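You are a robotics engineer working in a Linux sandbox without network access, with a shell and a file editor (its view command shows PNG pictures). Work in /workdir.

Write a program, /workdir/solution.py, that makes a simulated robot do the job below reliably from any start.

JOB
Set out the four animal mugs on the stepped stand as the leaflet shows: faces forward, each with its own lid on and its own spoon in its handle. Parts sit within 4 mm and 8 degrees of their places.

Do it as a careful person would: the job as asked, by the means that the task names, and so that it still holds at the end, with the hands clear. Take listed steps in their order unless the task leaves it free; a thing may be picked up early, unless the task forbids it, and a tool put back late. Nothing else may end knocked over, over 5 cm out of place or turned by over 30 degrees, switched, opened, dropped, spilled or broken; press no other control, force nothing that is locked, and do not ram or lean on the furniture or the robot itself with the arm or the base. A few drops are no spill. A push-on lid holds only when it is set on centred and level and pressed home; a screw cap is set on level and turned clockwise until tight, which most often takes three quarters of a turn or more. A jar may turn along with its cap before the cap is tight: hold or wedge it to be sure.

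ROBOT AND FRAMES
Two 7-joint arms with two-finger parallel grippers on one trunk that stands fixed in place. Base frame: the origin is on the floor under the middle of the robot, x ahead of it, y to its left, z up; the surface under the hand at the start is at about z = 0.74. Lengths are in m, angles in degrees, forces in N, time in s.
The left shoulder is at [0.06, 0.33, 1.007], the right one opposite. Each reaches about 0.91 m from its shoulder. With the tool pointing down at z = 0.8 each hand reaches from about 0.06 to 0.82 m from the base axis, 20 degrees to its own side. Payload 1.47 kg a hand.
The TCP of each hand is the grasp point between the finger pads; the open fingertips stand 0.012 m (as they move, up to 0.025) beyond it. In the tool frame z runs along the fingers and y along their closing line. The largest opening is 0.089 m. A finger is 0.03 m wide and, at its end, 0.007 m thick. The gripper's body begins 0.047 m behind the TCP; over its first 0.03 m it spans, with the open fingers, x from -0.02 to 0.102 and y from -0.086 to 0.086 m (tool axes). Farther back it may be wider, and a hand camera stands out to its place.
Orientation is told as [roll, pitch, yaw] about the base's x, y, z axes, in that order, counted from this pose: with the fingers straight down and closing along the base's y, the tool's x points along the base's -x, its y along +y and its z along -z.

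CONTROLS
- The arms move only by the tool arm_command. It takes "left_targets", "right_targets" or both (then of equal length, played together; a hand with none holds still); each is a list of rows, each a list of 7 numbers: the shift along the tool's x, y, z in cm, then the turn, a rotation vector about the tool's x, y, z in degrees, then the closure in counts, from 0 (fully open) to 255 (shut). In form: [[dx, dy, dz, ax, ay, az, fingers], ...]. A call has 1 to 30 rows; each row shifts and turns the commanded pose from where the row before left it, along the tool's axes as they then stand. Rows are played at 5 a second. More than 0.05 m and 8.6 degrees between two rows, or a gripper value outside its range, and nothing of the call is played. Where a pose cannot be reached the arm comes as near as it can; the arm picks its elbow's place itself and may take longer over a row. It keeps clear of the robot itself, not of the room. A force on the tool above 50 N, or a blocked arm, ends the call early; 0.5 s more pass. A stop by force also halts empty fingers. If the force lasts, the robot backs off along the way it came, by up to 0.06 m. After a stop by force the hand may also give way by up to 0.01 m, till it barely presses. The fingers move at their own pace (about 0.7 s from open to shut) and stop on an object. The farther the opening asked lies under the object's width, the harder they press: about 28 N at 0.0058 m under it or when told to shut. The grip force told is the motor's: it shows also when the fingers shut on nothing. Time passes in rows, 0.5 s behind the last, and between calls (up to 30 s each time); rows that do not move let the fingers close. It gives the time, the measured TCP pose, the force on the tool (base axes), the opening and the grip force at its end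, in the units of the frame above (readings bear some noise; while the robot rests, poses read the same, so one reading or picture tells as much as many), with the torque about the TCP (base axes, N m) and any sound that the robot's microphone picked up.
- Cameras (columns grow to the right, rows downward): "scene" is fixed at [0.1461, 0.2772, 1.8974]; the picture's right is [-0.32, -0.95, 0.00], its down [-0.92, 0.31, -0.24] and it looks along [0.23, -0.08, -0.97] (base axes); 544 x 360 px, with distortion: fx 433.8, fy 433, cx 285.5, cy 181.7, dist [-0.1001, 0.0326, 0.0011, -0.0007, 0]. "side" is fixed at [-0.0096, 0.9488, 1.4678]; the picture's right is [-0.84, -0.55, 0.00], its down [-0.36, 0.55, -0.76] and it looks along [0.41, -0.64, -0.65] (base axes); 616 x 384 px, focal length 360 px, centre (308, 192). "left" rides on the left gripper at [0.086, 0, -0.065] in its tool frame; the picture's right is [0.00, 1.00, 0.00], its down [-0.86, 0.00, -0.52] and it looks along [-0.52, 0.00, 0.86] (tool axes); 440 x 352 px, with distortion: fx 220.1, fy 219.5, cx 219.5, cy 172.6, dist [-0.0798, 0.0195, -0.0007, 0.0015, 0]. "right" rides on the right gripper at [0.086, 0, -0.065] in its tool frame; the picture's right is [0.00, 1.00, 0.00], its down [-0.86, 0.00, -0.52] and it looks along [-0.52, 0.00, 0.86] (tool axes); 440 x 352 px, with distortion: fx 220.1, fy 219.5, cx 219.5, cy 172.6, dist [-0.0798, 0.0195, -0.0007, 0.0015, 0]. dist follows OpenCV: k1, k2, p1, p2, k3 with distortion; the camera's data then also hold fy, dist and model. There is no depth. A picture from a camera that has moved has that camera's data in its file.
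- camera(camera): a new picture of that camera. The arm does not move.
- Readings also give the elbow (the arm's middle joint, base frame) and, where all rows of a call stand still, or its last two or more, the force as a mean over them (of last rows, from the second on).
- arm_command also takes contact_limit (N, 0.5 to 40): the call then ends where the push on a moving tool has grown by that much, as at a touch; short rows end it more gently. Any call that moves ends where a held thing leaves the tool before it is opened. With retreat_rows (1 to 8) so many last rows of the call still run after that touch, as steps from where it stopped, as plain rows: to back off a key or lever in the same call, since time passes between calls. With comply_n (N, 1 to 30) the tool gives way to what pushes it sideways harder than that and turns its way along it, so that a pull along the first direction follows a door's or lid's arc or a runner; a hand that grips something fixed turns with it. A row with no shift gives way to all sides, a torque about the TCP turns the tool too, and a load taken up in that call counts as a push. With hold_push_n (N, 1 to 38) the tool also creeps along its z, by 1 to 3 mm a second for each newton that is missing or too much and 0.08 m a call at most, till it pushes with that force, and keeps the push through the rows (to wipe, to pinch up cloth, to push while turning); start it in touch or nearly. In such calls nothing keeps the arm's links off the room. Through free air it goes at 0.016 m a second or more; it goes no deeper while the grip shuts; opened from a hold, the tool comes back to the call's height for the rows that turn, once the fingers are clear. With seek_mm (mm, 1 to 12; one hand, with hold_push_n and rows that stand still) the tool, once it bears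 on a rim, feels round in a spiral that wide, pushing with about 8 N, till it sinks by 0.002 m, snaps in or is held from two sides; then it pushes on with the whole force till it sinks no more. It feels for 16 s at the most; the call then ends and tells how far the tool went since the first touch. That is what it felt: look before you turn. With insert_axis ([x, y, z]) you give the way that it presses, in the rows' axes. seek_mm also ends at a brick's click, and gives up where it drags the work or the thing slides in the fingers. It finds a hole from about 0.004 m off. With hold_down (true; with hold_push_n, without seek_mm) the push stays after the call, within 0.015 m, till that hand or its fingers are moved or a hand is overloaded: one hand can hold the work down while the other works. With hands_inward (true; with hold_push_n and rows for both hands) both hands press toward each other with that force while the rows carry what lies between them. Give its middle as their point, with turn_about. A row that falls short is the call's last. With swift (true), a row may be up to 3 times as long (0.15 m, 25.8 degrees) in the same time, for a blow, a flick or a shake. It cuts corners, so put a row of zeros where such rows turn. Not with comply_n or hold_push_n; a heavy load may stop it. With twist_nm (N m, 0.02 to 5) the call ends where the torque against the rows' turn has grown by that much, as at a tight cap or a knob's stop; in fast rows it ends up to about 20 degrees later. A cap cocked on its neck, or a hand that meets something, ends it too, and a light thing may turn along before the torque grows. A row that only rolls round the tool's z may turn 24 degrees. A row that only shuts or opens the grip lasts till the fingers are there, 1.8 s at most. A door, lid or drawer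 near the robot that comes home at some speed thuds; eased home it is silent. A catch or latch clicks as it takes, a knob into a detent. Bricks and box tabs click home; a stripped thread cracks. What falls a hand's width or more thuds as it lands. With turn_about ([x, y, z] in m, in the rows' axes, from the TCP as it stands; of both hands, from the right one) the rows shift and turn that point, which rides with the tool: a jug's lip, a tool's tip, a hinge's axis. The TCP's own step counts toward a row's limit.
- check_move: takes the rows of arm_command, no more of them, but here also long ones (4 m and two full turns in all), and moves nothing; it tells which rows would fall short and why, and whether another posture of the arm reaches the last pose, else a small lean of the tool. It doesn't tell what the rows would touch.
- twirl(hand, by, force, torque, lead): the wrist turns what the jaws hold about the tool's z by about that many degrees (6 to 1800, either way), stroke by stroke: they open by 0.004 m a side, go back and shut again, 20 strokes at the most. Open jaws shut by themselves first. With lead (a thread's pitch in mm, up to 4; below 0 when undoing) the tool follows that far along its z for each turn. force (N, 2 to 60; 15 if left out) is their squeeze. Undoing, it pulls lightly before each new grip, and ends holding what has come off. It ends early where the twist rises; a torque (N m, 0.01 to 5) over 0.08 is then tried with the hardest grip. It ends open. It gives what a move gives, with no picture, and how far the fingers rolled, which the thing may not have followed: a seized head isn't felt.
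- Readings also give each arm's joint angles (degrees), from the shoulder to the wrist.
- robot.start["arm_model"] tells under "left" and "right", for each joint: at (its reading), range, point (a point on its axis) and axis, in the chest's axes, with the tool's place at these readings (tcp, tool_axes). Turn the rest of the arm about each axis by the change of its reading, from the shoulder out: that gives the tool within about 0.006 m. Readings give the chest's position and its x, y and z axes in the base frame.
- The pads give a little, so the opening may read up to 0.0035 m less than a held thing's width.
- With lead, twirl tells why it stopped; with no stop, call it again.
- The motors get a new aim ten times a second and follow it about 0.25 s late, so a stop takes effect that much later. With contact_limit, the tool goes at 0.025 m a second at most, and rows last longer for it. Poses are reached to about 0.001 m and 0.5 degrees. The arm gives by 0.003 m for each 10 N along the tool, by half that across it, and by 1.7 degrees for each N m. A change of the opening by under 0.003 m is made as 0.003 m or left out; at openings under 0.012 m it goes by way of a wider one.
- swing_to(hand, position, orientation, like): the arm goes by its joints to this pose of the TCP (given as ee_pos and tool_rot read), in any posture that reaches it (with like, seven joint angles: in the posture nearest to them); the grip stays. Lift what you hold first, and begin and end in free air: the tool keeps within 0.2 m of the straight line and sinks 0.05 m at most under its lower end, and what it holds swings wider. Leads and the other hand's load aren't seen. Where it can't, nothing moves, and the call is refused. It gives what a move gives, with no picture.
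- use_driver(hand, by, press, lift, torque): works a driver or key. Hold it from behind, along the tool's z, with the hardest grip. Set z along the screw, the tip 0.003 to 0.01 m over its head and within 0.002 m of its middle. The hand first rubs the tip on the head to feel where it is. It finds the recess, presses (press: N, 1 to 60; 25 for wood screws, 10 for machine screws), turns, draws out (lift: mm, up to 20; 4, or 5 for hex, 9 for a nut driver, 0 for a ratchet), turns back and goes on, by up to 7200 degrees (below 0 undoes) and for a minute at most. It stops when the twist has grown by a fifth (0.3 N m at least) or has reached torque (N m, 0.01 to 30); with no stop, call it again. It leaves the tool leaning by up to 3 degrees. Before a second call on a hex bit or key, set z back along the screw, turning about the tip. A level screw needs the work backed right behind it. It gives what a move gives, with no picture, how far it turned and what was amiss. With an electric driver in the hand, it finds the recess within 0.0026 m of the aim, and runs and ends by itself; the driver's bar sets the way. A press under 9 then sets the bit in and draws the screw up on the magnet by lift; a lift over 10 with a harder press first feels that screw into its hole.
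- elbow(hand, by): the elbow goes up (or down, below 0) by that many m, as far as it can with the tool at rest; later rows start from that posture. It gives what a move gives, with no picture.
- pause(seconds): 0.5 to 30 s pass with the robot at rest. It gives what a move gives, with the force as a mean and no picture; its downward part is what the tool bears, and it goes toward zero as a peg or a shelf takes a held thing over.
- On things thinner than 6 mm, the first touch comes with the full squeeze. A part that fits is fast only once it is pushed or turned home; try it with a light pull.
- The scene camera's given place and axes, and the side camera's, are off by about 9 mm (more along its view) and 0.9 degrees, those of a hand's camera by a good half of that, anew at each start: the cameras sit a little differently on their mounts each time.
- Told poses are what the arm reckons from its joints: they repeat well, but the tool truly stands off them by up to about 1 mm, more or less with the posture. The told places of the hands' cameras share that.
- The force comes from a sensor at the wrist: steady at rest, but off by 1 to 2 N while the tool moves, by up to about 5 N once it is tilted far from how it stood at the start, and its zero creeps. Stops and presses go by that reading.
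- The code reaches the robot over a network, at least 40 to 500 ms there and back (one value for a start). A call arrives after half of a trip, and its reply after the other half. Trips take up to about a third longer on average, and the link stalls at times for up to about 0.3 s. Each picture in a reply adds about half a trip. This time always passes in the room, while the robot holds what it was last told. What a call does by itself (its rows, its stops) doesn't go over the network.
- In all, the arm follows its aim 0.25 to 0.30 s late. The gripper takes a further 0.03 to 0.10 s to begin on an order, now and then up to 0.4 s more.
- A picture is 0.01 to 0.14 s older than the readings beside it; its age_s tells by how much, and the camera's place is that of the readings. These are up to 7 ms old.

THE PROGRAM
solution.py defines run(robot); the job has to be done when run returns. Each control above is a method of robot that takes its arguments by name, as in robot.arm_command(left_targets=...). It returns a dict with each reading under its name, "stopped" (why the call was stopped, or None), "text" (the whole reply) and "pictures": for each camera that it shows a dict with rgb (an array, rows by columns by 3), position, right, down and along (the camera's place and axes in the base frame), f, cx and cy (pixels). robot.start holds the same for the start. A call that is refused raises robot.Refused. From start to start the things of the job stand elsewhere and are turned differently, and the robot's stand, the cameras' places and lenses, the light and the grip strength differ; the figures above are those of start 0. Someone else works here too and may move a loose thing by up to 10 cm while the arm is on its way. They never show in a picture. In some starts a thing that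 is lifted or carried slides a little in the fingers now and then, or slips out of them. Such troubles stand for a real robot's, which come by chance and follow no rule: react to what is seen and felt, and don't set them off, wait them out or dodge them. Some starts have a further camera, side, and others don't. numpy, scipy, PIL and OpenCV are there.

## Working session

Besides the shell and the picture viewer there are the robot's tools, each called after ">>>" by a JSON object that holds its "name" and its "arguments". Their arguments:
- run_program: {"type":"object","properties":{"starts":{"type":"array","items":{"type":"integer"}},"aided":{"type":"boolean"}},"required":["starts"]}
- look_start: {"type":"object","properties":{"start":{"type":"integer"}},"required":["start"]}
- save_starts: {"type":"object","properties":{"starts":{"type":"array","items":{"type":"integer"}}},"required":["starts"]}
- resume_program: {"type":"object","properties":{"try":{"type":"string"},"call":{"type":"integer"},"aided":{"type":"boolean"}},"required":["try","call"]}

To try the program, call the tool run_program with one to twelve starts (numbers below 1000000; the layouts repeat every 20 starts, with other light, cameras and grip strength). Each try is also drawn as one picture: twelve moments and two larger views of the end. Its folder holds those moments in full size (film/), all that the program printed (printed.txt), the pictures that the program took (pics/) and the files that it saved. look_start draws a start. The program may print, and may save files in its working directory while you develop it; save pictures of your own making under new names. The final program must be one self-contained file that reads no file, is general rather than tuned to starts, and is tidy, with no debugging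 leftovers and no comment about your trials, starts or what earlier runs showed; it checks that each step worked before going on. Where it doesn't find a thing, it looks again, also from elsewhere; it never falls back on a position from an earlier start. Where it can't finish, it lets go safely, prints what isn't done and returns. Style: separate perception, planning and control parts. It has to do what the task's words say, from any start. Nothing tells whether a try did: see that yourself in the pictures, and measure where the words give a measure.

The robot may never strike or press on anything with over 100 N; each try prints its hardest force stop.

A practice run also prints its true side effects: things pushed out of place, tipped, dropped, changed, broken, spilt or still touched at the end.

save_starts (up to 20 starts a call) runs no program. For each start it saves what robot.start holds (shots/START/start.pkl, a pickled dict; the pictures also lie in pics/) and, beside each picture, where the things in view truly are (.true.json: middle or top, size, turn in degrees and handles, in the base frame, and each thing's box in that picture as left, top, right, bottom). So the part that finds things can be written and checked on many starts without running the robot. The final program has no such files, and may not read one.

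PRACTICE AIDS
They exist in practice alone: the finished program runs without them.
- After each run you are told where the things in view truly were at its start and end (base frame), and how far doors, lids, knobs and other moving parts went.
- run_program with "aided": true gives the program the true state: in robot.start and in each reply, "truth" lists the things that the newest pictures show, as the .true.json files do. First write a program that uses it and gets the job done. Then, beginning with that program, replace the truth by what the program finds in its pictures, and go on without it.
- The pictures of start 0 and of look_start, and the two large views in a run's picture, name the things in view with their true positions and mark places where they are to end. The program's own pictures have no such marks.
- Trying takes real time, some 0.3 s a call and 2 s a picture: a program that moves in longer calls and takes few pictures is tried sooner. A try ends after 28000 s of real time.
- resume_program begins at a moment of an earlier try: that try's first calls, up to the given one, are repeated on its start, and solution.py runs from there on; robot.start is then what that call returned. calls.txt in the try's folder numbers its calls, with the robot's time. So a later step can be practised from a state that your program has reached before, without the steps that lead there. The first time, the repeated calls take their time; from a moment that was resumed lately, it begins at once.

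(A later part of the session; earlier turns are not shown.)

>>> {"name": "run_program", "arguments": {"starts": [5013,5034,5055,5076,5097,5118,5139,5160,5184,5210,5221,5242]}}

```text
start 5013: the program ran to its end; ended at 1301 s after 776 calls; force stops 0; side effects: none; picture: runs/038_start5013/film.png
truly, at the start (base frame, m): stepped mug stand middle [0.461, 0.162, 0.773], turned 5.0 degrees; bunny mug middle [0.382, 0.485, 0.776], turned -103.0 degrees; bunny lid middle [0.432, -0.278, 0.762], turned -4.0 degrees; pink china spoon middle [0.57, -0.121, 0.803], turned -97.0 degrees; frog mug middle [0.533, 0.581, 0.776], turned 126.0 degrees; frog lid middle [0.317, -0.037, 0.758], turned -89.0 degrees; green china spoon middle [0.557, -0.224, 0.803], turned -97.0 degrees; fox mug middle [0.532, 0.421, 0.776], turned 88.0 degrees; fox lid middle [0.38, -0.165, 0.758], turned -86.0 degrees; orange china spoon middle [0.564, -0.173, 0.803], turned -97.0 degrees; koala mug middle [0.385, 0.662, 0.776], turned 132.0 degrees; koala lid middle [0.449, -0.058, 0.758], turned 108.0 degrees; grey china spoon middle [0.576, -0.069, 0.803], turned -97.0 degrees; spoon block middle [0.568, -0.147, 0.758], turned -97.0 degrees
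truly, at the end (base frame, m): stepped mug stand middle [0.461, 0.162, 0.773], turned 5.0 degrees; bunny mug middle [0.379, 0.215, 0.838], turned 4.0 degrees; bunny lid middle [0.361, 0.214, 0.889], turned 4.0 degrees; pink china spoon middle [0.425, 0.218, 0.877], turned 4.0 degrees; frog mug middle [0.534, 0.228, 0.838], turned 4.0 degrees; frog lid middle [0.455, 0.132, 0.795], turned 11.0 degrees; green china spoon middle [0.581, 0.231, 0.877], turned 4.0 degrees; fox mug middle [0.388, 0.099, 0.8], turned 3.0 degrees; fox lid middle [0.371, 0.098, 0.847], turned 3.0 degrees; orange china spoon middle [0.435, 0.101, 0.839], turned 4.0 degrees; koala mug middle [0.544, 0.114, 0.8], turned 4.0 degrees; koala lid middle [0.527, 0.113, 0.847], turned 3.0 degrees; grey china spoon middle [0.591, 0.118, 0.839], turned 4.0 degrees; red glass pane middle [0.405, -0.695, 0.794], turned -90.0 degrees; red glass pane middle [0.405, -0.775, 0.794], turned -90.0 degrees; teal glass pane middle [0.505, -0.695, 0.794], turned -90.0 degrees
Not in place: the frog lid (not found)

start 5034: the program ran to its end; ended at 691 s after 456 calls; force stops 0; side effects: none; picture: runs/038_start5034/film.png
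truly, at the start (base frame, m): stepped mug stand middle [0.482, 0.203, 0.773], turned -94.0 degrees; bunny mug middle [0.297, 0.429, 0.776], turned 165.0 degrees; bunny lid middle [0.416, -0.273, 0.762], turned -81.0 degrees; pink china spoon middle [0.517, -0.075, 0.803], turned -73.0 degrees; frog mug middle [0.425, 0.715, 0.776], turned 131.0 degrees; frog lid middle [0.275, -0.013, 0.758], turned -74.0 degrees; green china spoon middle [0.547, -0.175, 0.803], turned -73.0 degrees; fox mug middle [0.602, 0.457, 0.776], turned 77.0 degrees; fox lid middle [0.288, -0.272, 0.758], turned -98.0 degrees; orange china spoon middle [0.532, -0.125, 0.803], turned -73.0 degrees; koala mug middle [0.457, 0.509, 0.776], turned 164.0 degrees; koala lid middle [0.401, -0.03, 0.758], turned -74.0 degrees; grey china spoon middle [0.502, -0.025, 0.803], turned -73.0 degrees; spoon block middle [0.526, -0.099, 0.758], turned -73.0 degrees; mug display leaflet middle [0.735, 0.099, 0.873], turned -90.0 degrees
truly, at the end (base frame, m): stepped mug stand middle [0.482, 0.203, 0.773], turned -94.0 degrees; bunny mug middle [0.547, 0.277, 0.838], turned -94.0 degrees; bunny lid middle [0.548, 0.295, 0.889], turned -94.0 degrees; pink china spoon middle [0.543, 0.231, 0.877], turned -94.0 degrees; frog mug middle [0.536, 0.121, 0.838], turned -94.0 degrees; frog lid middle [0.538, 0.138, 0.885], turned -95.0 degrees; green china spoon middle [0.533, 0.075, 0.877], turned -94.0 degrees; fox mug middle [0.432, 0.284, 0.8], turned -94.0 degrees; fox lid middle [0.433, 0.301, 0.847], turned -94.0 degrees; orange china spoon middle [0.429, 0.239, 0.839], turned -93.0 degrees; koala mug middle [0.423, 0.129, 0.8], turned -94.0 degrees; koala lid middle [0.424, 0.146, 0.847], turned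 -94.0 degrees; grey china spoon middle [0.419, 0.083, 0.839], turned -94.0 degrees; red glass pane middle [0.355, -0.645, 0.794], turned -90.0 degrees; red glass pane middle [0.355, -0.725, 0.794], turned -90.0 degrees; red glass pane middle [0.355, -0.805, 0.794], turned -90.0 degrees
All parts are in their places.

start 5055: the program ran to its end; ended at 797 s after 446 calls; force stops 0; side effects: none; picture: runs/038_start5055/film.png
truly, at the start (base frame, m): stepped mug stand middle [0.429, 0.178, 0.773], turned -7.0 degrees; bunny mug middle [0.315, 0.397, 0.776], turned -124.0 degrees; bunny lid middle [0.305, -0.311, 0.762], turned 85.0 degrees; pink china spoon middle [0.473, -0.098, 0.803], turned -88.0 degrees; frog mug middle [0.434, 0.596, 0.776], turned -100.0 degrees; frog lid middle [0.589, -0.133, 0.758], turned 111.0 degrees; green china spoon middle [0.477, -0.202, 0.803], turned -88.0 degrees; fox mug middle [0.506, 0.387, 0.776], turned -175.0 degrees; fox lid middle [0.37, -0.141, 0.758], turned 30.0 degrees; orange china spoon middle [0.475, -0.15, 0.803], turned -88.0 degrees; koala mug middle [0.293, 0.602, 0.776], turned 109.0 degrees; koala lid middle [0.281, -0.02, 0.758], turned 177.0 degrees; grey china spoon middle [0.472, -0.046, 0.803], turned -88.0 degrees; spoon block middle [0.476, -0.124, 0.758], turned -88.0 degrees; mug display leaflet middle [0.711, 0.174, 0.873], turned -92.0 degrees
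truly, at the end (base frame, m): stepped mug stand middle [0.429, 0.178, 0.773], turned -7.0 degrees; bunny mug middle [0.359, 0.246, 0.838], turned -7.0 degrees; bunny lid middle [0.341, 0.249, 0.889], turned -8.0 degrees; pink china spoon middle [0.405, 0.24, 0.877], turned -7.0 degrees; frog mug middle [0.514, 0.229, 0.838], turned -7.0 degrees; frog lid middle [0.496, 0.231, 0.885], turned -7.0 degrees; green china spoon middle [0.561, 0.223, 0.877], turned -7.0 degrees; fox mug middle [0.346, 0.133, 0.8], turned -7.0 degrees; fox lid middle [0.328, 0.135, 0.847], turned -7.0 degrees; orange china spoon middle [0.392, 0.127, 0.839], turned -7.0 degrees; koala mug middle [0.5, 0.114, 0.8], turned -7.0 degrees; koala lid middle [0.483, 0.116, 0.847], turned -8.0 degrees; grey china spoon middle [0.547, 0.107, 0.839], turned -7.0 degrees; red glass pane middle [0.355, -0.695, 0.794], turned -90.0 degrees; red glass pane middle [0.355, -0.775, 0.794], turned -90.0 degrees; teal glass pane middle [0.455, -0.695, 0.794], turned -90.0 degrees
All parts are in their places.

start 5076: the program ran to its end; ended at 807 s after 462 calls; force stops 0; side effects: none; picture: runs/038_start5076/film.png
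truly, at the start (base frame, m): stepped mug stand middle [0.401, 0.299, 0.773], turned -80.0 degrees; bunny mug middle [0.608, 0.572, 0.776], turned -175.0 degrees; bunny lid middle [0.446, -0.076, 0.762], turned -76.0 degrees; pink china spoon middle [0.609, 0.099, 0.803], turned -100.0 degrees; frog mug middle [0.515, 0.735, 0.776], turned 31.0 degrees; frog lid middle [0.408, 0.058, 0.758], turned -10.0 degrees; green china spoon middle [0.591, -0.003, 0.803], turned -100.0 degrees; fox mug middle [0.634, 0.359, 0.776], turned -18.0 degrees; fox lid middle [0.32, -0.094, 0.758], turned -79.0 degrees; orange china spoon middle [0.6, 0.048, 0.803], turned -100.0 degrees; koala mug middle [0.384, 0.581, 0.776], turned 151.0 degrees; koala lid middle [0.432, -0.203, 0.758], turned 18.0 degrees; grey china spoon middle [0.618, 0.15, 0.803], turned -100.0 degrees; spoon block middle [0.606, 0.073, 0.758], turned -100.0 degrees
truly, at the end (base frame, m): stepped mug stand middle [0.401, 0.299, 0.773], turned -80.0 degrees; bunny mug middle [0.447, 0.386, 0.838], turned -80.0 degrees; bunny lid middle [0.445, 0.404, 0.889], turned -80.0 degrees; pink china spoon middle [0.455, 0.341, 0.877], turned -81.0 degrees; frog mug middle [0.473, 0.233, 0.838], turned -80.0 degrees; frog lid middle [0.47, 0.25, 0.885], turned -81.0 degrees; green china spoon middle [0.481, 0.187, 0.877], turned -81.0 degrees; fox mug middle [0.333, 0.367, 0.8], turned -80.0 degrees; fox lid middle [0.33, 0.385, 0.847], turned -80.0 degrees; orange china spoon middle [0.341, 0.322, 0.839], turned -81.0 degrees; koala mug middle [0.358, 0.214, 0.8], turned -82.0 degrees; koala lid middle [0.356, 0.232, 0.847], turned -82.0 degrees; grey china spoon middle [0.365, 0.168, 0.839], turned -81.0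 degrees; red glass pane middle [0.405, -0.675, 0.794], turned -90.0 degrees; red glass pane middle [0.405, -0.595, 0.794], turned -90.0 degrees; red glass pane middle [0.405, -0.755, 0.794], turned -90.0 degrees
All parts are in their places.

start 5097: the program ran to its end; ended at 742 s after 441 calls; force stops 0; side effects: none; picture: runs/038_start5097/film.png
truly, at the start (base frame, m): stepped mug stand middle [0.485, 0.21, 0.773], turned -90.0 degrees; bunny mug middle [0.392, 0.476, 0.776], turned -20.0 degrees; bunny lid middle [0.491, -0.144, 0.762], turned -101.0 degrees; pink china spoon middle [0.584, -0.066, 0.803], turned -88.0 degrees; frog mug middle [0.632, 0.674, 0.776], turned 73.0 degrees; frog lid middle [0.515, -0.302, 0.758], turned -109.0 degrees; green china spoon middle [0.588, -0.17, 0.803], turned -88.0 degrees; fox mug middle [0.549, 0.492, 0.776], turned -123.0 degrees; fox lid middle [0.384, -0.268, 0.758], turned -126.0 degrees; orange china spoon middle [0.586, -0.118, 0.803], turned -88.0 degrees; koala mug middle [0.431, 0.639, 0.776], turned -50.0 degrees; koala lid middle [0.474, -0.029, 0.758], turned -77.0 degrees; grey china spoon middle [0.583, -0.014, 0.803], turned -88.0 degrees; spoon block middle [0.587, -0.092, 0.758], turned -88.0 degrees; mug display leaflet middle [0.767, 0.2, 0.873], turned -85.0 degrees
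truly, at the end (base frame, m): stepped mug stand middle [0.485, 0.21, 0.773], turned -90.0 degrees; bunny mug middle [0.546, 0.287, 0.838], turned -90.0 degrees; bunny lid middle [0.546, 0.305, 0.889], turned -91.0 degrees; pink china spoon middle [0.545, 0.241, 0.877], turned -91.0 degrees; frog mug middle [0.545, 0.132, 0.838], turned -91.0 degrees; frog lid middle [0.546, 0.151, 0.885], turned -91.0 degrees; green china spoon middle [0.544, 0.086, 0.877], turned -90.0 degrees; fox mug middle [0.43, 0.288, 0.8], turned -90.0 degrees; fox lid middle [0.43, 0.306, 0.847], turned -91.0 degrees; orange china spoon middle [0.429, 0.242, 0.839], turned -90.0 degrees; koala mug middle [0.43, 0.133, 0.8], turned -90.0 degrees; koala lid middle [0.429, 0.151, 0.847], turned -90.0 degrees; grey china spoon middle [0.43, 0.087, 0.839], turned -90.0 degrees; red glass pane middle [0.455, -0.645, 0.794], turned -90.0 degrees
All parts are in their places.

start 5118: the program ran to its end; ended at 694 s after 437 calls; force stops 0; side effects: none; picture: runs/038_start5118/film.png
truly, at the start (base frame, m): stepped mug stand middle [0.38, 0.202, 0.773], turned -87.0 degrees; bunny mug middle [0.316, 0.457, 0.776], turned -99.0 degrees; bunny lid middle [0.577, 0.252, 0.762], turned -3.0 degrees; pink china spoon middle [0.449, -0.058, 0.803], turned -78.0 degrees; frog mug middle [0.53, 0.625, 0.776], turned -155.0 degrees; frog lid middle [0.282, -0.245, 0.758], turned 52.0 degrees; green china spoon middle [0.471, -0.16, 0.803], turned -78.0 degrees; fox mug middle [0.452, 0.473, 0.776], turned -146.0 degrees; fox lid middle [0.572, -0.167, 0.758], turned 112.0 degrees; orange china spoon middle [0.46, -0.109, 0.803], turned -78.0 degrees; koala mug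 middle [0.305, 0.658, 0.776], turned 121.0 degrees; koala lid middle [0.307, -0.058, 0.758], turned 67.0 degrees; grey china spoon middle [0.438, -0.007, 0.803], turned -78.0 degrees; spoon block middle [0.456, -0.083, 0.758], turned -78.0 degrees; mug display leaflet middle [0.758, 0.202, 0.873], turned -95.0 degrees
truly, at the end (base frame, m): stepped mug stand middle [0.38, 0.202, 0.773], turned -87.0 degrees; bunny mug middle [0.436, 0.283, 0.838], turned -87.0 degrees; bunny lid middle [0.436, 0.3, 0.889], turned -87.0 degrees; pink china spoon middle [0.439, 0.236, 0.877], turned -87.0 degrees; frog mug middle [0.444, 0.127, 0.838], turned -87.0 degrees; frog lid middle [0.443, 0.145, 0.885], turned -88.0 degrees; green china spoon middle [0.446, 0.081, 0.877], turned -88.0 degrees; fox mug middle [0.321, 0.278, 0.8], turned -87.0 degrees; fox lid middle [0.318, 0.296, 0.847], turned -86.0 degrees; orange china spoon middle [0.323, 0.231, 0.839], turned -87.0 degrees; koala mug middle [0.33, 0.122, 0.8], turned -87.0 degrees; koala lid middle [0.329, 0.139, 0.847], turned -88.0 degrees; grey china spoon middle [0.332, 0.075, 0.839], turned -87.0 degrees; red glass pane middle [0.355, -0.645, 0.794], turned -90.0 degrees; red glass pane middle [0.355, -0.725, 0.794], turned -90.0 degrees; teal glass pane middle [0.455, -0.645, 0.794], turned -90.0 degrees
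All parts are in their places.

start 5139: the program ran to its end; ended at 685 s after 461 calls; force stops 0; side effects: none; picture: runs/038_start5139/film.png
truly, at the start (base frame, m): stepped mug stand middle [0.397, 0.163, 0.773], turned -89.0 degrees; bunny mug middle [0.379, 0.442, 0.776], turned 69.0 degrees; bunny lid middle [0.434, -0.22, 0.762], turned -104.0 degrees; pink china spoon middle [0.559, -0.022, 0.803], turned -89.0 degrees; frog mug middle [0.464, 0.603, 0.776], turned -50.0 degrees; frog lid middle [0.326, -0.06, 0.758], turned -111.0 degrees; green china spoon middle [0.561, -0.126, 0.803], turned -89.0 degrees; fox mug middle [0.555, 0.435, 0.776], turned -44.0 degrees; fox lid middle [0.322, -0.202, 0.758], turned 99.0 degrees; orange china spoon middle [0.56, -0.074, 0.803], turned -89.0 degrees; koala mug middle [0.319, 0.597, 0.776], turned 84.0 degrees; koala lid middle [0.463, -0.102, 0.758], turned -73.0 degrees; grey china spoon middle [0.558, 0.03, 0.803], turned -89.0 degrees; spoon block middle [0.561, -0.048, 0.758], turned -89.0 degrees; mug display leaflet middle [0.74, -0.026, 0.873], turned -89.0 degrees
truly, at the end (base frame, m): stepped mug stand middle [0.397, 0.163, 0.773], turned -89.0 degrees; bunny mug middle [0.456, 0.24, 0.838], turned -91.0 degrees; bunny lid middle [0.456, 0.259, 0.889], turned -91.0 degrees; pink china spoon middle [0.455, 0.194, 0.877], turned -89.0 degrees; frog mug middle [0.457, 0.085, 0.838], turned -91.0 degrees; frog lid middle [0.457, 0.103, 0.885], turned -91.0 degrees; green china spoon middle [0.457, 0.039, 0.877], turned -89.0 degrees; fox mug middle [0.341, 0.239, 0.8], turned -91.0 degrees; fox lid middle [0.341, 0.257, 0.847], turned -91.0 degrees; orange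 china spoon middle [0.339, 0.192, 0.839], turned -90.0 degrees; koala mug middle [0.343, 0.084, 0.8], turned -89.0 degrees; koala lid middle [0.344, 0.102, 0.847], turned -90.0 degrees; grey china spoon middle [0.344, 0.039, 0.839], turned -90.0 degrees; red glass pane middle [0.405, -0.695, 0.794], turned -90.0 degrees
All parts are in their places.

start 5160: the program ran to its end; ended at 722 s after 464 calls; force stops 0; side effects: none; picture: runs/038_start5160/film.png
truly, at the start (base frame, m): stepped mug stand middle [0.39, 0.209, 0.773], turned -89.0 degrees; bunny mug middle [0.286, 0.487, 0.776], turned -118.0 degrees; bunny lid middle [0.303, -0.253, 0.762], turned 124.0 degrees; pink china spoon middle [0.489, -0.064, 0.803], turned -90.0 degrees; frog mug middle [0.587, 0.589, 0.776], turned 134.0 degrees; frog lid middle [0.262, -0.033, 0.758], turned -83.0 degrees; green china spoon middle [0.489, -0.168, 0.803], turned -90.0 degrees; fox mug middle [0.445, 0.481, 0.776], turned -123.0 degrees; fox lid middle [0.387, -0.134, 0.758], turned -82.0 degrees; orange china spoon middle [0.489, -0.116, 0.803], turned -90.0 degrees; koala mug middle [0.333, 0.696, 0.776], turned -18.0 degrees; koala lid middle [0.655, -0.025, 0.758], turned -176.0 degrees; grey china spoon middle [0.489, -0.012, 0.803], turned -90.0 degrees; spoon block middle [0.49, -0.09, 0.758], turned -90.0 degrees; mug display leaflet middle [0.734, 0.259, 0.873], turned -84.0 degrees
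truly, at the end (base frame, m): stepped mug stand middle [0.39, 0.209, 0.773], turned -89.0 degrees; bunny mug middle [0.45, 0.288, 0.838], turned -89.0 degrees; bunny lid middle [0.449, 0.305, 0.889], turned -89.0 degrees; pink china spoon middle [0.45, 0.241, 0.877], turned -89.0 degrees; frog mug middle [0.452, 0.133, 0.838], turned -89.0 degrees; frog lid middle [0.452, 0.15, 0.885], turned -90.0 degrees; green china spoon middle [0.452, 0.086, 0.877], turned -89.0 degrees; fox mug middle [0.333, 0.286, 0.8], turned -89.0 degrees; fox lid middle [0.333, 0.303, 0.847], turned -90.0 degrees; orange china spoon middle [0.333, 0.24, 0.839], turned -89.0 degrees; koala mug middle [0.336, 0.13, 0.8], turned -89.0 degrees; koala lid middle [0.337, 0.148, 0.847], turned -89.0 degrees; grey china spoon middle [0.337, 0.083, 0.839], turned -89.0 degrees; red glass pane middle [0.355, -0.645, 0.794], turned -90.0 degrees; red glass pane middle [0.355, -0.725, 0.794], turned -90.0 degrees; red glass pane middle [0.355, -0.805, 0.794], turned -90.0 degrees
All parts are in their places.

start 5184: the program ran to its end; ended at 767 s after 480 calls; force stops 0; side effects: none; picture: runs/038_start5184/film.png
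truly, at the start (base frame, m): stepped mug stand middle [0.448, 0.254, 0.773], turned -92.0 degrees; bunny mug middle [0.309, 0.503, 0.776], turned -129.0 degrees; bunny lid middle [0.399, -0.205, 0.762], turned 112.0 degrees; pink china spoon middle [0.516, -0.041, 0.803], turned -73.0 degrees; frog mug middle [0.509, 0.65, 0.776], turned -57.0 degrees; frog lid middle [0.252, 0.006, 0.758], turned -94.0 degrees; green china spoon middle [0.546, -0.141, 0.803], turned -73.0 degrees; fox mug middle [0.497, 0.498, 0.776], turned 7.0 degrees; fox lid middle [0.266, -0.13, 0.758], turned -172.0 degrees; orange china spoon middle [0.531, -0.091, 0.803], turned -73.0 degrees; koala mug middle [0.293, 0.694, 0.776], turned -76.0 degrees; koala lid middle [0.373, 0.004, 0.758], turned -76.0 degrees; grey china spoon middle [0.501, 0.009, 0.803], turned -73.0 degrees; spoon block middle [0.525, -0.066, 0.758], turned -73.0 degrees; mug display leaflet middle [0.732, 0.278, 0.873], turned -84.0 degrees
truly, at the end (base frame, m): stepped mug stand middle [0.448, 0.254, 0.773], turned -92.0 degrees; bunny mug middle [0.512, 0.33, 0.838], turned -92.0 degrees; bunny lid middle [0.513, 0.346, 0.889], turned -92.0 degrees; pink china spoon middle [0.511, 0.283, 0.877], turned -92.0 degrees; frog mug middle [0.504, 0.175, 0.838], turned -92.0 degrees; frog lid middle [0.505, 0.193, 0.885], turned -93.0 degrees; green china spoon middle [0.502, 0.129, 0.877], turned -93.0 degrees; fox mug middle [0.398, 0.335, 0.8], turned -92.0 degrees; fox lid middle [0.398, 0.352, 0.847], turned -92.0 degrees; orange china spoon middle [0.396, 0.288, 0.839], turned -92.0 degrees; koala mug middle [0.391, 0.179, 0.8], turned -93.0 degrees; koala lid middle [0.392, 0.197, 0.847], turned -93.0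 degrees; grey china spoon middle [0.389, 0.133, 0.839], turned -93.0 degrees; red glass pane middle [0.355, -0.675, 0.794], turned -90.0 degrees; red glass pane middle [0.355, -0.595, 0.794], turned -90.0 degrees; red glass pane middle [0.355, -0.755, 0.794], turned -90.0 degrees
All parts are in their places.

start 5210: the program ran to its end; ended at 732 s after 471 calls; force stops 0; side effects: none; picture: runs/038_start5210/film.png
truly, at the start (base frame, m): stepped mug stand middle [0.558, 0.202, 0.773], turned -92.0 degrees; bunny mug middle [0.754, 0.369, 0.776], turned 10.0 degrees; bunny lid middle [0.601, -0.122, 0.762], turned -91.0 degrees; pink china spoon middle [0.722, -0.087, 0.803], turned -74.0 degrees; frog mug middle [0.791, 0.542, 0.776], turned 55.0 degrees; frog lid middle [0.522, -0.013, 0.758], turned 179.0 degrees; green china spoon middle [0.75, -0.187, 0.803], turned -74.0 degrees; fox mug middle [0.613, 0.684, 0.776], turned 110.0 degrees; fox lid middle [0.491, -0.131, 0.758], turned -111.0 degrees; orange china spoon middle [0.736, -0.137, 0.803], turned -74.0 degrees; koala mug middle [0.546, 0.544, 0.776], turned 171.0 degrees; koala lid middle [0.519, -0.271, 0.758], turned 113.0 degrees; grey china spoon middle [0.708, -0.037, 0.803], turned -74.0 degrees; spoon block middle [0.73, -0.111, 0.758], turned -74.0 degrees
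truly, at the end (base frame, m): stepped mug stand middle [0.558, 0.202, 0.773], turned -92.0 degrees; bunny mug middle [0.621, 0.276, 0.838], turned -91.0 degrees; bunny lid middle [0.622, 0.293, 0.889], turned -92.0 degrees; pink china spoon middle [0.621, 0.229, 0.877], turned -92.0 degrees; frog mug middle [0.616, 0.123, 0.838], turned -92.0 degrees; frog lid middle [0.617, 0.141, 0.885], turned -92.0 degrees; green china spoon middle [0.615, 0.077, 0.877], turned -92.0 degrees; fox mug middle [0.505, 0.283, 0.8], turned -93.0 degrees; fox lid middle [0.507, 0.3, 0.847], turned -93.0 degrees; orange china spoon middle [0.502, 0.235, 0.839], turned -92.0 degrees; koala mug middle [0.501, 0.126, 0.8], turned -92.0 degrees; koala lid middle [0.502, 0.144, 0.847], turned -92.0 degrees; grey china spoon middle [0.499, 0.079, 0.839], turned -92.0 degrees
All parts are in their places.

start 5221: the program ran to its end; ended at 776 s after 474 calls; force stops 0; side effects: none; picture: runs/038_start5221/film.png
truly, at the start (base frame, m): stepped mug stand middle [0.403, 0.19, 0.773], turned 4.0 degrees; bunny mug middle [0.291, 0.486, 0.776], turned -119.0 degrees; bunny lid middle [0.393, -0.208, 0.762], turned 0.0 degrees; pink china spoon middle [0.488, -0.04, 0.803], turned -93.0 degrees; frog mug middle [0.511, 0.625, 0.776], turned -161.0 degrees; frog lid middle [0.267, -0.025, 0.758], turned -90.0 degrees; green china spoon middle [0.483, -0.144, 0.803], turned -93.0 degrees; fox mug middle [0.547, 0.44, 0.776], turned 109.0 degrees; fox lid middle [0.579, -0.038, 0.758], turned -3.0 degrees; orange china spoon middle [0.485, -0.092, 0.803], turned -93.0 degrees; koala mug middle [0.315, 0.669, 0.776], turned -174.0 degrees; koala lid middle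 [0.386, -0.018, 0.758], turned -90.0 degrees; grey china spoon middle [0.491, 0.012, 0.803], turned -93.0 degrees; spoon block middle [0.488, -0.066, 0.758], turned -93.0 degrees; mug display leaflet middle [0.737, 0.11, 0.873], turned -90.0 degrees
truly, at the end (base frame, m): stepped mug stand middle [0.403, 0.19, 0.773], turned 4.0 degrees; bunny mug middle [0.321, 0.243, 0.838], turned 4.0 degrees; bunny lid middle [0.302, 0.243, 0.889], turned 3.0 degrees; pink china spoon middle [0.367, 0.247, 0.877], turned 4.0 degrees; frog mug middle [0.476, 0.257, 0.838], turned 4.0 degrees; frog lid middle [0.459, 0.255, 0.885], turned 3.0 degrees; green china spoon middle [0.522, 0.26, 0.877], turned 4.0 degrees; fox mug middle [0.329, 0.128, 0.8], turned 3.0 degrees; fox lid middle [0.312, 0.128, 0.847], turned 4.0 degrees; orange china spoon middle [0.376, 0.131, 0.839], turned 4.0 degrees; koala mug middle [0.484, 0.142, 0.8], turned 4.0 degrees; koala lid middle [0.467, 0.14, 0.847], turned 4.0 degrees; grey china spoon middle [0.531, 0.145, 0.839], turned 4.0 degrees; red glass pane middle [0.355, -0.645, 0.794], turned -90.0 degrees; red glass pane middle [0.355, -0.725, 0.794], turned -90.0 degrees; teal glass pane middle [0.455, -0.645, 0.794], turned -90.0 degrees
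All parts are in their places.

start 5242: the program ran to its end; ended at 635 s after 430 calls; force stops 0; side effects: none; picture: runs/038_start5242/film.png
truly, at the start (base frame, m): stepped mug stand middle [0.377, 0.2, 0.773], turned -92.0 degrees; bunny mug middle [0.307, 0.455, 0.776], turned -7.0 degrees; bunny lid middle [0.403, -0.236, 0.762], turned -95.0 degrees; pink china spoon middle [0.546, -0.092, 0.803], turned -82.0 degrees; frog mug middle [0.455, 0.688, 0.776], turned -66.0 degrees; frog lid middle [0.28, -0.033, 0.758], turned -92.0 degrees; green china spoon middle [0.56, -0.195, 0.803], turned -82.0 degrees; fox mug middle [0.452, 0.469, 0.776], turned -110.0 degrees; fox lid middle [0.39, -0.125, 0.758], turned -117.0 degrees; orange china spoon middle [0.553, -0.144, 0.803], turned -82.0 degrees; koala mug middle [0.301, 0.628, 0.776], turned 108.0 degrees; koala lid middle [0.581, 0.08, 0.758], turned -161.0 degrees; grey china spoon middle [0.539, -0.041, 0.803], turned -82.0 degrees; mug display leaflet middle [0.765, 0.182, 0.873], turned -90.0 degrees; spoon block middle [0.551, -0.118, 0.758], turned -82.0 degrees
truly, at the end (base frame, m): stepped mug stand middle [0.377, 0.2, 0.773], turned -92.0 degrees; bunny mug middle [0.44, 0.275, 0.838], turned -92.0 degrees; bunny lid middle [0.44, 0.293, 0.889], turned -92.0 degrees; pink china spoon middle [0.438, 0.228, 0.877], turned -92.0 degrees; frog mug middle [0.435, 0.12, 0.838], turned -92.0 degrees; frog lid middle [0.437, 0.138, 0.885], turned -93.0 degrees; green china spoon middle [0.433, 0.073, 0.877], turned -92.0 degrees; fox mug middle [0.324, 0.28, 0.8], turned -91.0 degrees; fox lid middle [0.325, 0.297, 0.847], turned -91.0 degrees; orange china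 spoon middle [0.323, 0.233, 0.839], turned -92.0 degrees; koala mug middle [0.32, 0.124, 0.8], turned -92.0 degrees; koala lid middle [0.321, 0.141, 0.847], turned -92.0 degrees; grey china spoon middle [0.318, 0.076, 0.839], turned -92.0 degrees; red glass pane middle [0.355, -0.645, 0.794], turned -90.0 degrees; red glass pane middle [0.355, -0.725, 0.794], turned -90.0 degrees; teal glass pane middle [0.455, -0.645, 0.794], turned -90.0 degrees
All parts are in their places.
```

View /workdir/runs/038_start5013/film.png

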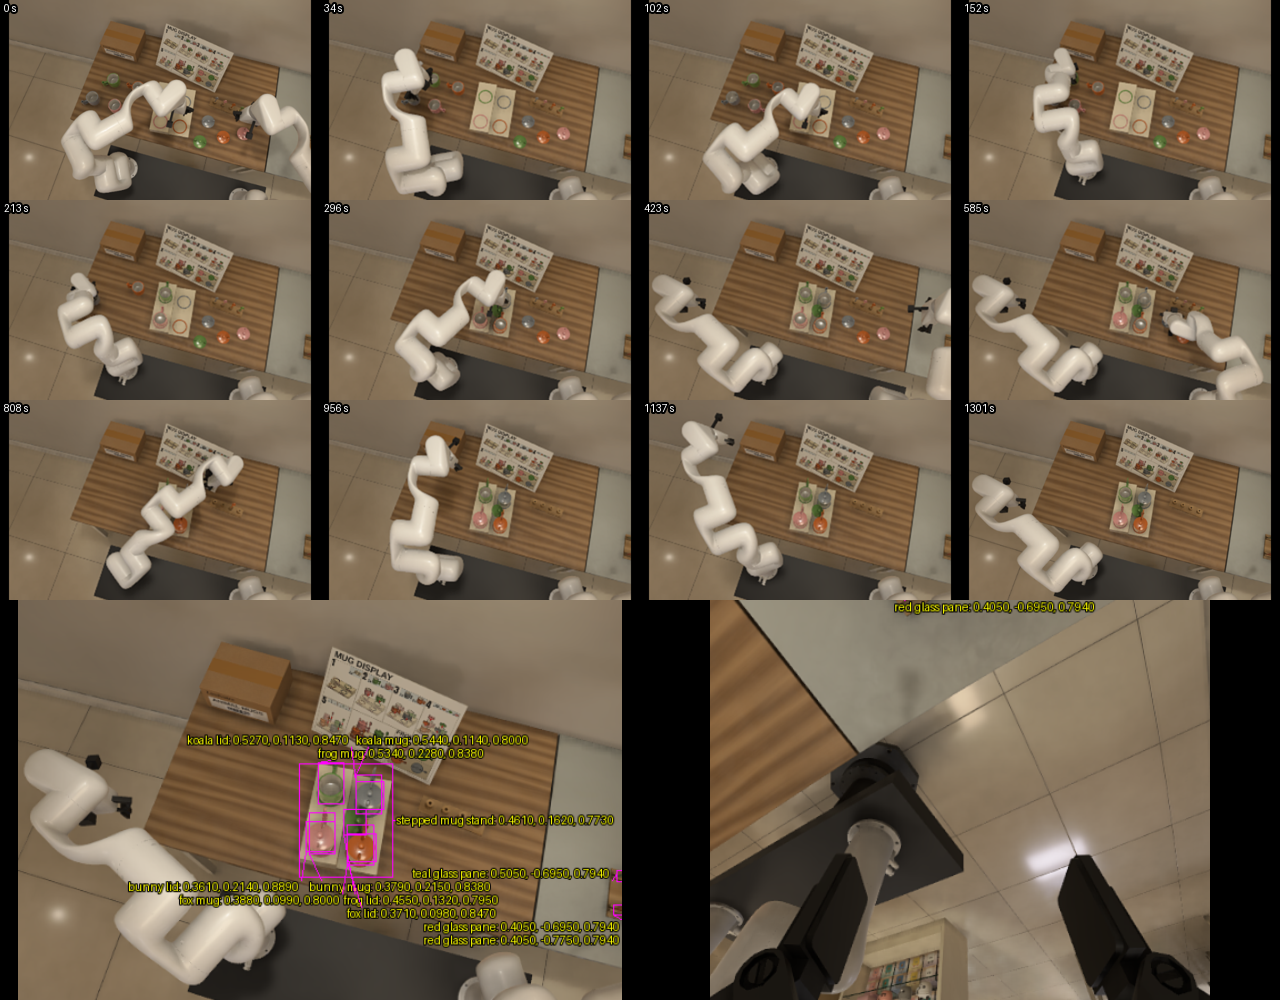

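```bash
cd /workdir; ls runs/038_start5013 | head; ls runs/038_start5013/pics | wc -l; head -c 1500 runs/038_start5013/calls.txt; echo; cat pv.py
```

```text
calls.txt
film
film.png
pics
printed.txt
solution.py
348
1 2.1 s swing_to
2 4.1 s swing_to
3 5.2 s pause
4 6.9 s swing_to
5 8.0 s pause
6 8.1 s camera
7 10.8 s swing_to
8 11.9 s pause
9 12.0 s camera
10 14.2 s swing_to
11 15.2 s pause
12 15.3 s camera
13 17.0 s swing_to
14 18.1 s pause
15 18.2 s camera
16 20.4 s swing_to
17 23.0 s swing_to
18 24.1 s pause
19 25.9 s swing_to
20 27.8 s swing_to
21 28.8 s pause
22 28.9 s camera
23 31.8 s swing_to
24 34.4 s swing_to
25 37.1 s swing_to
26 38.2 s pause
27 38.3 s camera
28 41.0 s swing_to
29 43.6 s swing_to
30 44.7 s pause
31 44.8 s camera
32 47.1 s swing_to
33 48.2 s pause
34 48.3 s camera
35 50.0 s swing_to
36 51.1 s pause
37 51.2 s camera
38 52.8 s swing_to
39 53.9 s pause
40 54.0 s camera
41 86.7 s swing_to
42 87.8 s pause
43 87.9 s camera
44 90.5 s swing_to
45 91.6 s pause
46 91.7 s camera
47 94.5 s swing_to
48 95.6 s pause
49 95.7 s camera
50 99.2 s swing_to
51 102.4 s swing_to
52 103.5 s pause
53 103.6 s camera
54 105.8 s swing_to
55 108.4 s swing_to
56 109.5 s pause
57 111.9 s swing_to
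58 114.9 s swing_to
59 116.0 s pause
60 116.1 s camera
61 118.9 s swing_to
62 120.0 s pause
63 120.0 s camera
64 122.6 s swing_to
65 123.7 s pause
66 123.8 s camera
67 126.7 s swing_to
68 127.8 s pause
69 127.8 s camera
70 134.1 s swing_to
71 136.8 s swing_to
72 137.8 s pause
73 140.9 s swing_to
74 143.2 s swing_to
75 144.2 s pause
76 144.3 s camera
77 145.6 s arm_command
78 148.2 s arm_command
79 148.3 s camera
80 150.3 s arm_command
81 151.9 s arm_command
82 153.3 s arm_command
83 155.8 s swing_to
from data import *
import sys,time,os
exe('src/a_geometry.py','src/b_perception.py','src/c_planning.py','truthworld.py')
import __main__ as M
globals().update({k:v for k,v in M.__dict__.items() if not k.startswith('__')})
def mkview(e,cams): 
    r=e['read']; side=e['side']; pose=M.shift(*r[side+'_ee_pos']); pose[:3,:3]=M.Rotation.from_euler('xyz',r[side+'_tool_rot'],degrees=True).as_matrix()
    v=M.View(cams[e['side']],e['pic'],pose@M.FINGERS_DOWN,r[side+'_grip_width']); v.e=e; v.tool=pose@M.FINGERS_DOWN; return v
def tworld(e):
    w=M.World([[.06,.33,1.007],[.06,-.33,1.007]]); P=M.truth_poses(e['truth'].values())
    for t in w.things: t.pose=P.get((t.kind,t.animal))
    return w
def draw(v,things,others=(),scale=3,crop=None,gain=1.2,mask=True,spacing=2.5):
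    rgb=v.rgb*gain
    if mask: rgb=rgb+(1-v.free[...,None])*np.array([0,0,50])
    im=cv2.resize(rgb.clip(0,255).astype(np.uint8)[:,:,::-1],None,fx=scale,fy=scale,interpolation=cv2.INTER_CUBIC)
    for t in things:
        P,n=M.outline(v,t,others,spacing)
        if len(P):
            for u in v.project(M.carry(t.pose,P)): cv2.circle(im,(int(round((u[0]+.5)*scale-.5)),int(round((u[1]+.5)*scale-.5))),1 if scale>2 else 0,(255,255,0),-1)
    if crop is not None:
        c,h=crop; c=v.project(c); c=np.clip(np.round(c),h,np.array(v.rgb.shape[1::-1])-h).astype(int); im=im[(c[1]-h)*scale:(c[1]+h)*scale,(c[0]-h)*scale:(c[0]+h)*scale]
    return np.ascontiguousarray(im)
def six(T): return np.r_[1000*T[:3,3],np.degrees(M.rotvec_of(T))]
def cams_of(d):
    m=pickle.load(open('mounts.pkl','rb'))[d]; cams={}
    for s,(mount,wood) in m.items():
        c=cams[s]=M.Camera(); c.mount=mount; c.wood=wood; c.calibrated=True
    return cams
def part_of(w,e): a,k=e['tag'].split('_')[:2]; return w.part(k,a)
def run_dir(s): return sorted(glob.glob(f'runs/*_start{s}'))[-1]
_LL={}
def entry(s,i):
    d=run_dir(s) if not isinstance(s,str) else s
    if d not in _LL: _LL.clear(); _LL[d]=pickle.load(open(d+'/log.pkl','rb'))[1]
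    e=dict(_LL[d][i]); e['pic']=dict(e['pic']); e['pic']['rgb']=cv2.imdecode(e['pic']['rgb'],1); e['i']=i; e['final_mounts']=_LL[d][-1]['mounts']; return e
def view_of(e):
    cams={}
    for s,(m,w,c) in e['final_mounts'].items():
        k=cams[s]=M.Camera(); k.mount=m; k.wood=w; k.calibrated=True
    return mkview(e,cams)
def bworld(e):
    w=M.World([[.06,.33,1.007],[.06,-.33,1.007]])
    for t in w.things: t.pose=e['belief'].get((t.kind,t.animal))
    return w
def tagpart(w,e): a,k=e['tag'].split(':')[0].split('_'); return w.part(k,a)
import json
def raw_views(d,ref,lo,hi,opening=None):
    """views of an unaided run's pictures, with the mounts of the dev entry ref"""
    cams={}
    for s,(m,w,c) in ref['final_mounts'].items():
        k=cams[s]=M.Camera(); k.mount=m; k.wood=w; k.calibrated=True
    out=[]
    for f in sorted(glob.glob(d+'/pics/*.png'),key=lambda f:int(os.path.basename(f).split('_')[0])):
        n,side=os.path.basename(f)[:-4].split('_')
        if side in cams and lo<=int(n)<=hi:
            pic=json.load(open(f[:-4]+'.json')); pic['rgb']=cv2.imread(f)[:,:,::-1].copy()
            told=M.shift(*pic['position']); told[:3,:3]=np.array([pic['right'],pic['down'],pic['along']]).T
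            v=M.View(cams[side],pic,told@M.inverse(M.CAMERA_ON_TOOL),opening or M.WIDE_OPEN); v.n=int(n); v.side=side; out.append(v)
    return out
```

```bash
cd /workdir; awk '$2>330 && $2<425' runs/038_start5013/calls.txt | tr '\n' ';' | sed 's/ s / /g; s/arm_command/ac/g; s/swing_to/sw/g'; echo; ls runs/038_start5013/pics | grep png | sed -n 60,100p | tr '\n' ' '
```

```text
206 331.1 sw;207 332.2 pause;208 332.3 camera;209 335.0 sw;210 336.1 pause;211 336.2 camera;212 339.2 sw;213 340.3 pause;214 340.4 camera;215 342.1 sw;216 343.2 pause;217 343.3 camera;218 346.1 sw;219 348.1 sw;220 349.2 pause;221 351.1 sw;222 352.9 sw;223 354.0 pause;224 354.1 camera;225 356.9 sw;226 359.6 sw;227 362.3 sw;228 363.4 pause;229 363.5 camera;230 366.2 sw;231 368.8 sw;232 369.9 pause;233 369.9 camera;234 371.5 sw;235 372.6 pause;236 372.7 camera;237 374.5 sw;238 375.6 pause;239 375.6 camera;240 377.4 sw;241 378.5 pause;242 378.6 camera;243 399.6 sw;244 401.5 sw;245 402.6 pause;246 406.0 sw;247 408.6 sw;248 409.7 pause;249 409.8 camera;250 412.9 sw;251 415.8 sw;252 418.6 sw;253 419.7 pause;254 419.8 camera;255 423.0 sw;
273_left.png 276_left.png 284_right.png 289_right.png 296_left.png 301_left.png 309_right.png 316_left.png 319_left.png 322_left.png 329_right.png 332_right.png 339_left.png 343_left.png 349_left.png 356_right.png 360_right.png 363_right.png 371_right.png 375_right.png 382_right.png 385_right.png 389_right.png 394_right.png 397_right.png 404_right.png 408_right.png 416_right.png 419_right.png 422_right.png 427_right.png 430_right.png 436_right.png 441_right.png 448_right.png 452_right.png 460_left.png 464_left.png 478_left.png 482_left.png 486_left.png 
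```

```bash
cd /workdir; awk '$2>255 && $2<333' runs/038_start5013/calls.txt | tr '\n' ';' | sed 's/ s / /g; s/arm_command/ac/g; s/swing_to/sw/g'; echo; ls runs/038_start5013/pics | grep png | sed -n 25,62p | tr '\n' ' '; cat > sheet2.py <<'E'
import sys,glob,os,cv2,numpy as np
d,lo,hi=sys.argv[1],int(sys.argv[2]),int(sys.argv[3]); cols=int(sys.argv[4]) if len(sys.argv)>4 else 4
fs=[f for f in sorted(glob.glob(d+'/pics/*.png'),key=lambda f:int(os.path.basename(f).split('_')[0])) if lo<=int(os.path.basename(f).split('_')[0])<=hi]
ims=[]
for f in fs:
    im=cv2.resize(cv2.imread(f),(440,352)); cv2.putText(im,os.path.basename(f)[:-4],(5,18),0,.6,(0,255,255),2); ims.append(im)
while len(ims)%cols: ims.append(np.zeros_like(ims[0]))
cv2.imwrite('v/x.png',np.vstack([np.hstack(ims[i:i+cols]) for i in range(0,len(ims),cols)]))
E
```

```text
158 255.1 camera;159 256.4 ac;160 257.5 ac;161 258.9 ac;162 259.0 camera;163 261.0 sw;164 262.0 ac;165 263.1 pause;166 263.2 camera;167 266.7 sw;168 267.7 ac;169 268.8 pause;170 268.9 camera;171 270.6 ac;172 272.6 sw;173 273.6 pause;174 273.7 camera;175 274.9 ac;176 277.1 ac;177 277.2 camera;178 278.6 ac;179 280.2 ac;180 281.5 ac;181 283.2 sw;182 284.3 pause;183 285.4 pause;184 286.6 ac;185 287.6 ac;186 289.1 ac;187 290.3 ac;188 292.9 sw;189 295.3 sw;190 296.4 pause;191 297.6 ac;192 297.7 camera;193 300.6 sw;194 301.7 pause;195 301.8 camera;196 307.7 sw;197 308.8 pause;198 308.9 camera;199 315.1 sw;200 316.2 pause;201 316.3 camera;202 323.0 sw;203 325.3 sw;204 326.4 pause;205 329.1 sw;206 331.1 sw;207 332.2 pause;208 332.3 camera;
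103_left.png 108_left.png 112_left.png 117_left.png 121_left.png 125_left.png 133_left.png 137_left.png 142_left.png 145_left.png 148_left.png 155_left.png 160_left.png 164_left.png 169_left.png 173_left.png 180_left.png 185_left.png 189_left.png 193_left.png 198_left.png 202_left.png 205_left.png 222_left.png 225_left.png 228_left.png 232_left.png 240_right.png 243_right.png 246_right.png 249_right.png 257_left.png 262_left.png 267_left.png 270_left.png 273_left.png 276_left.png 284_right.png 
```

```bash
cd /workdir; python sheet2.py runs/038_start5013 173 232 4; grep camera runs/038_start5013/calls.txt | awk '{print $1}' > /tmp/a; ls runs/038_start5013/pics | grep png | sort -n | grep -v "^000" > /tmp/b; paste /tmp/a /tmp/b | sed -n 40,62p | tr '\n\t' '; '
```

```text
166 193_left.png;170 198_left.png;174 202_left.png;177 205_left.png;192 222_left.png;195 225_left.png;198 228_left.png;201 232_left.png;208 240_right.png;211 243_right.png;214 246_right.png;217 249_right.png;224 257_left.png;229 262_left.png;233 267_left.png;236 270_left.png;239 273_left.png;242 276_left.png;249 284_right.png;254 289_right.png;260 296_left.png;265 301_left.png;272 309_right.png;
```

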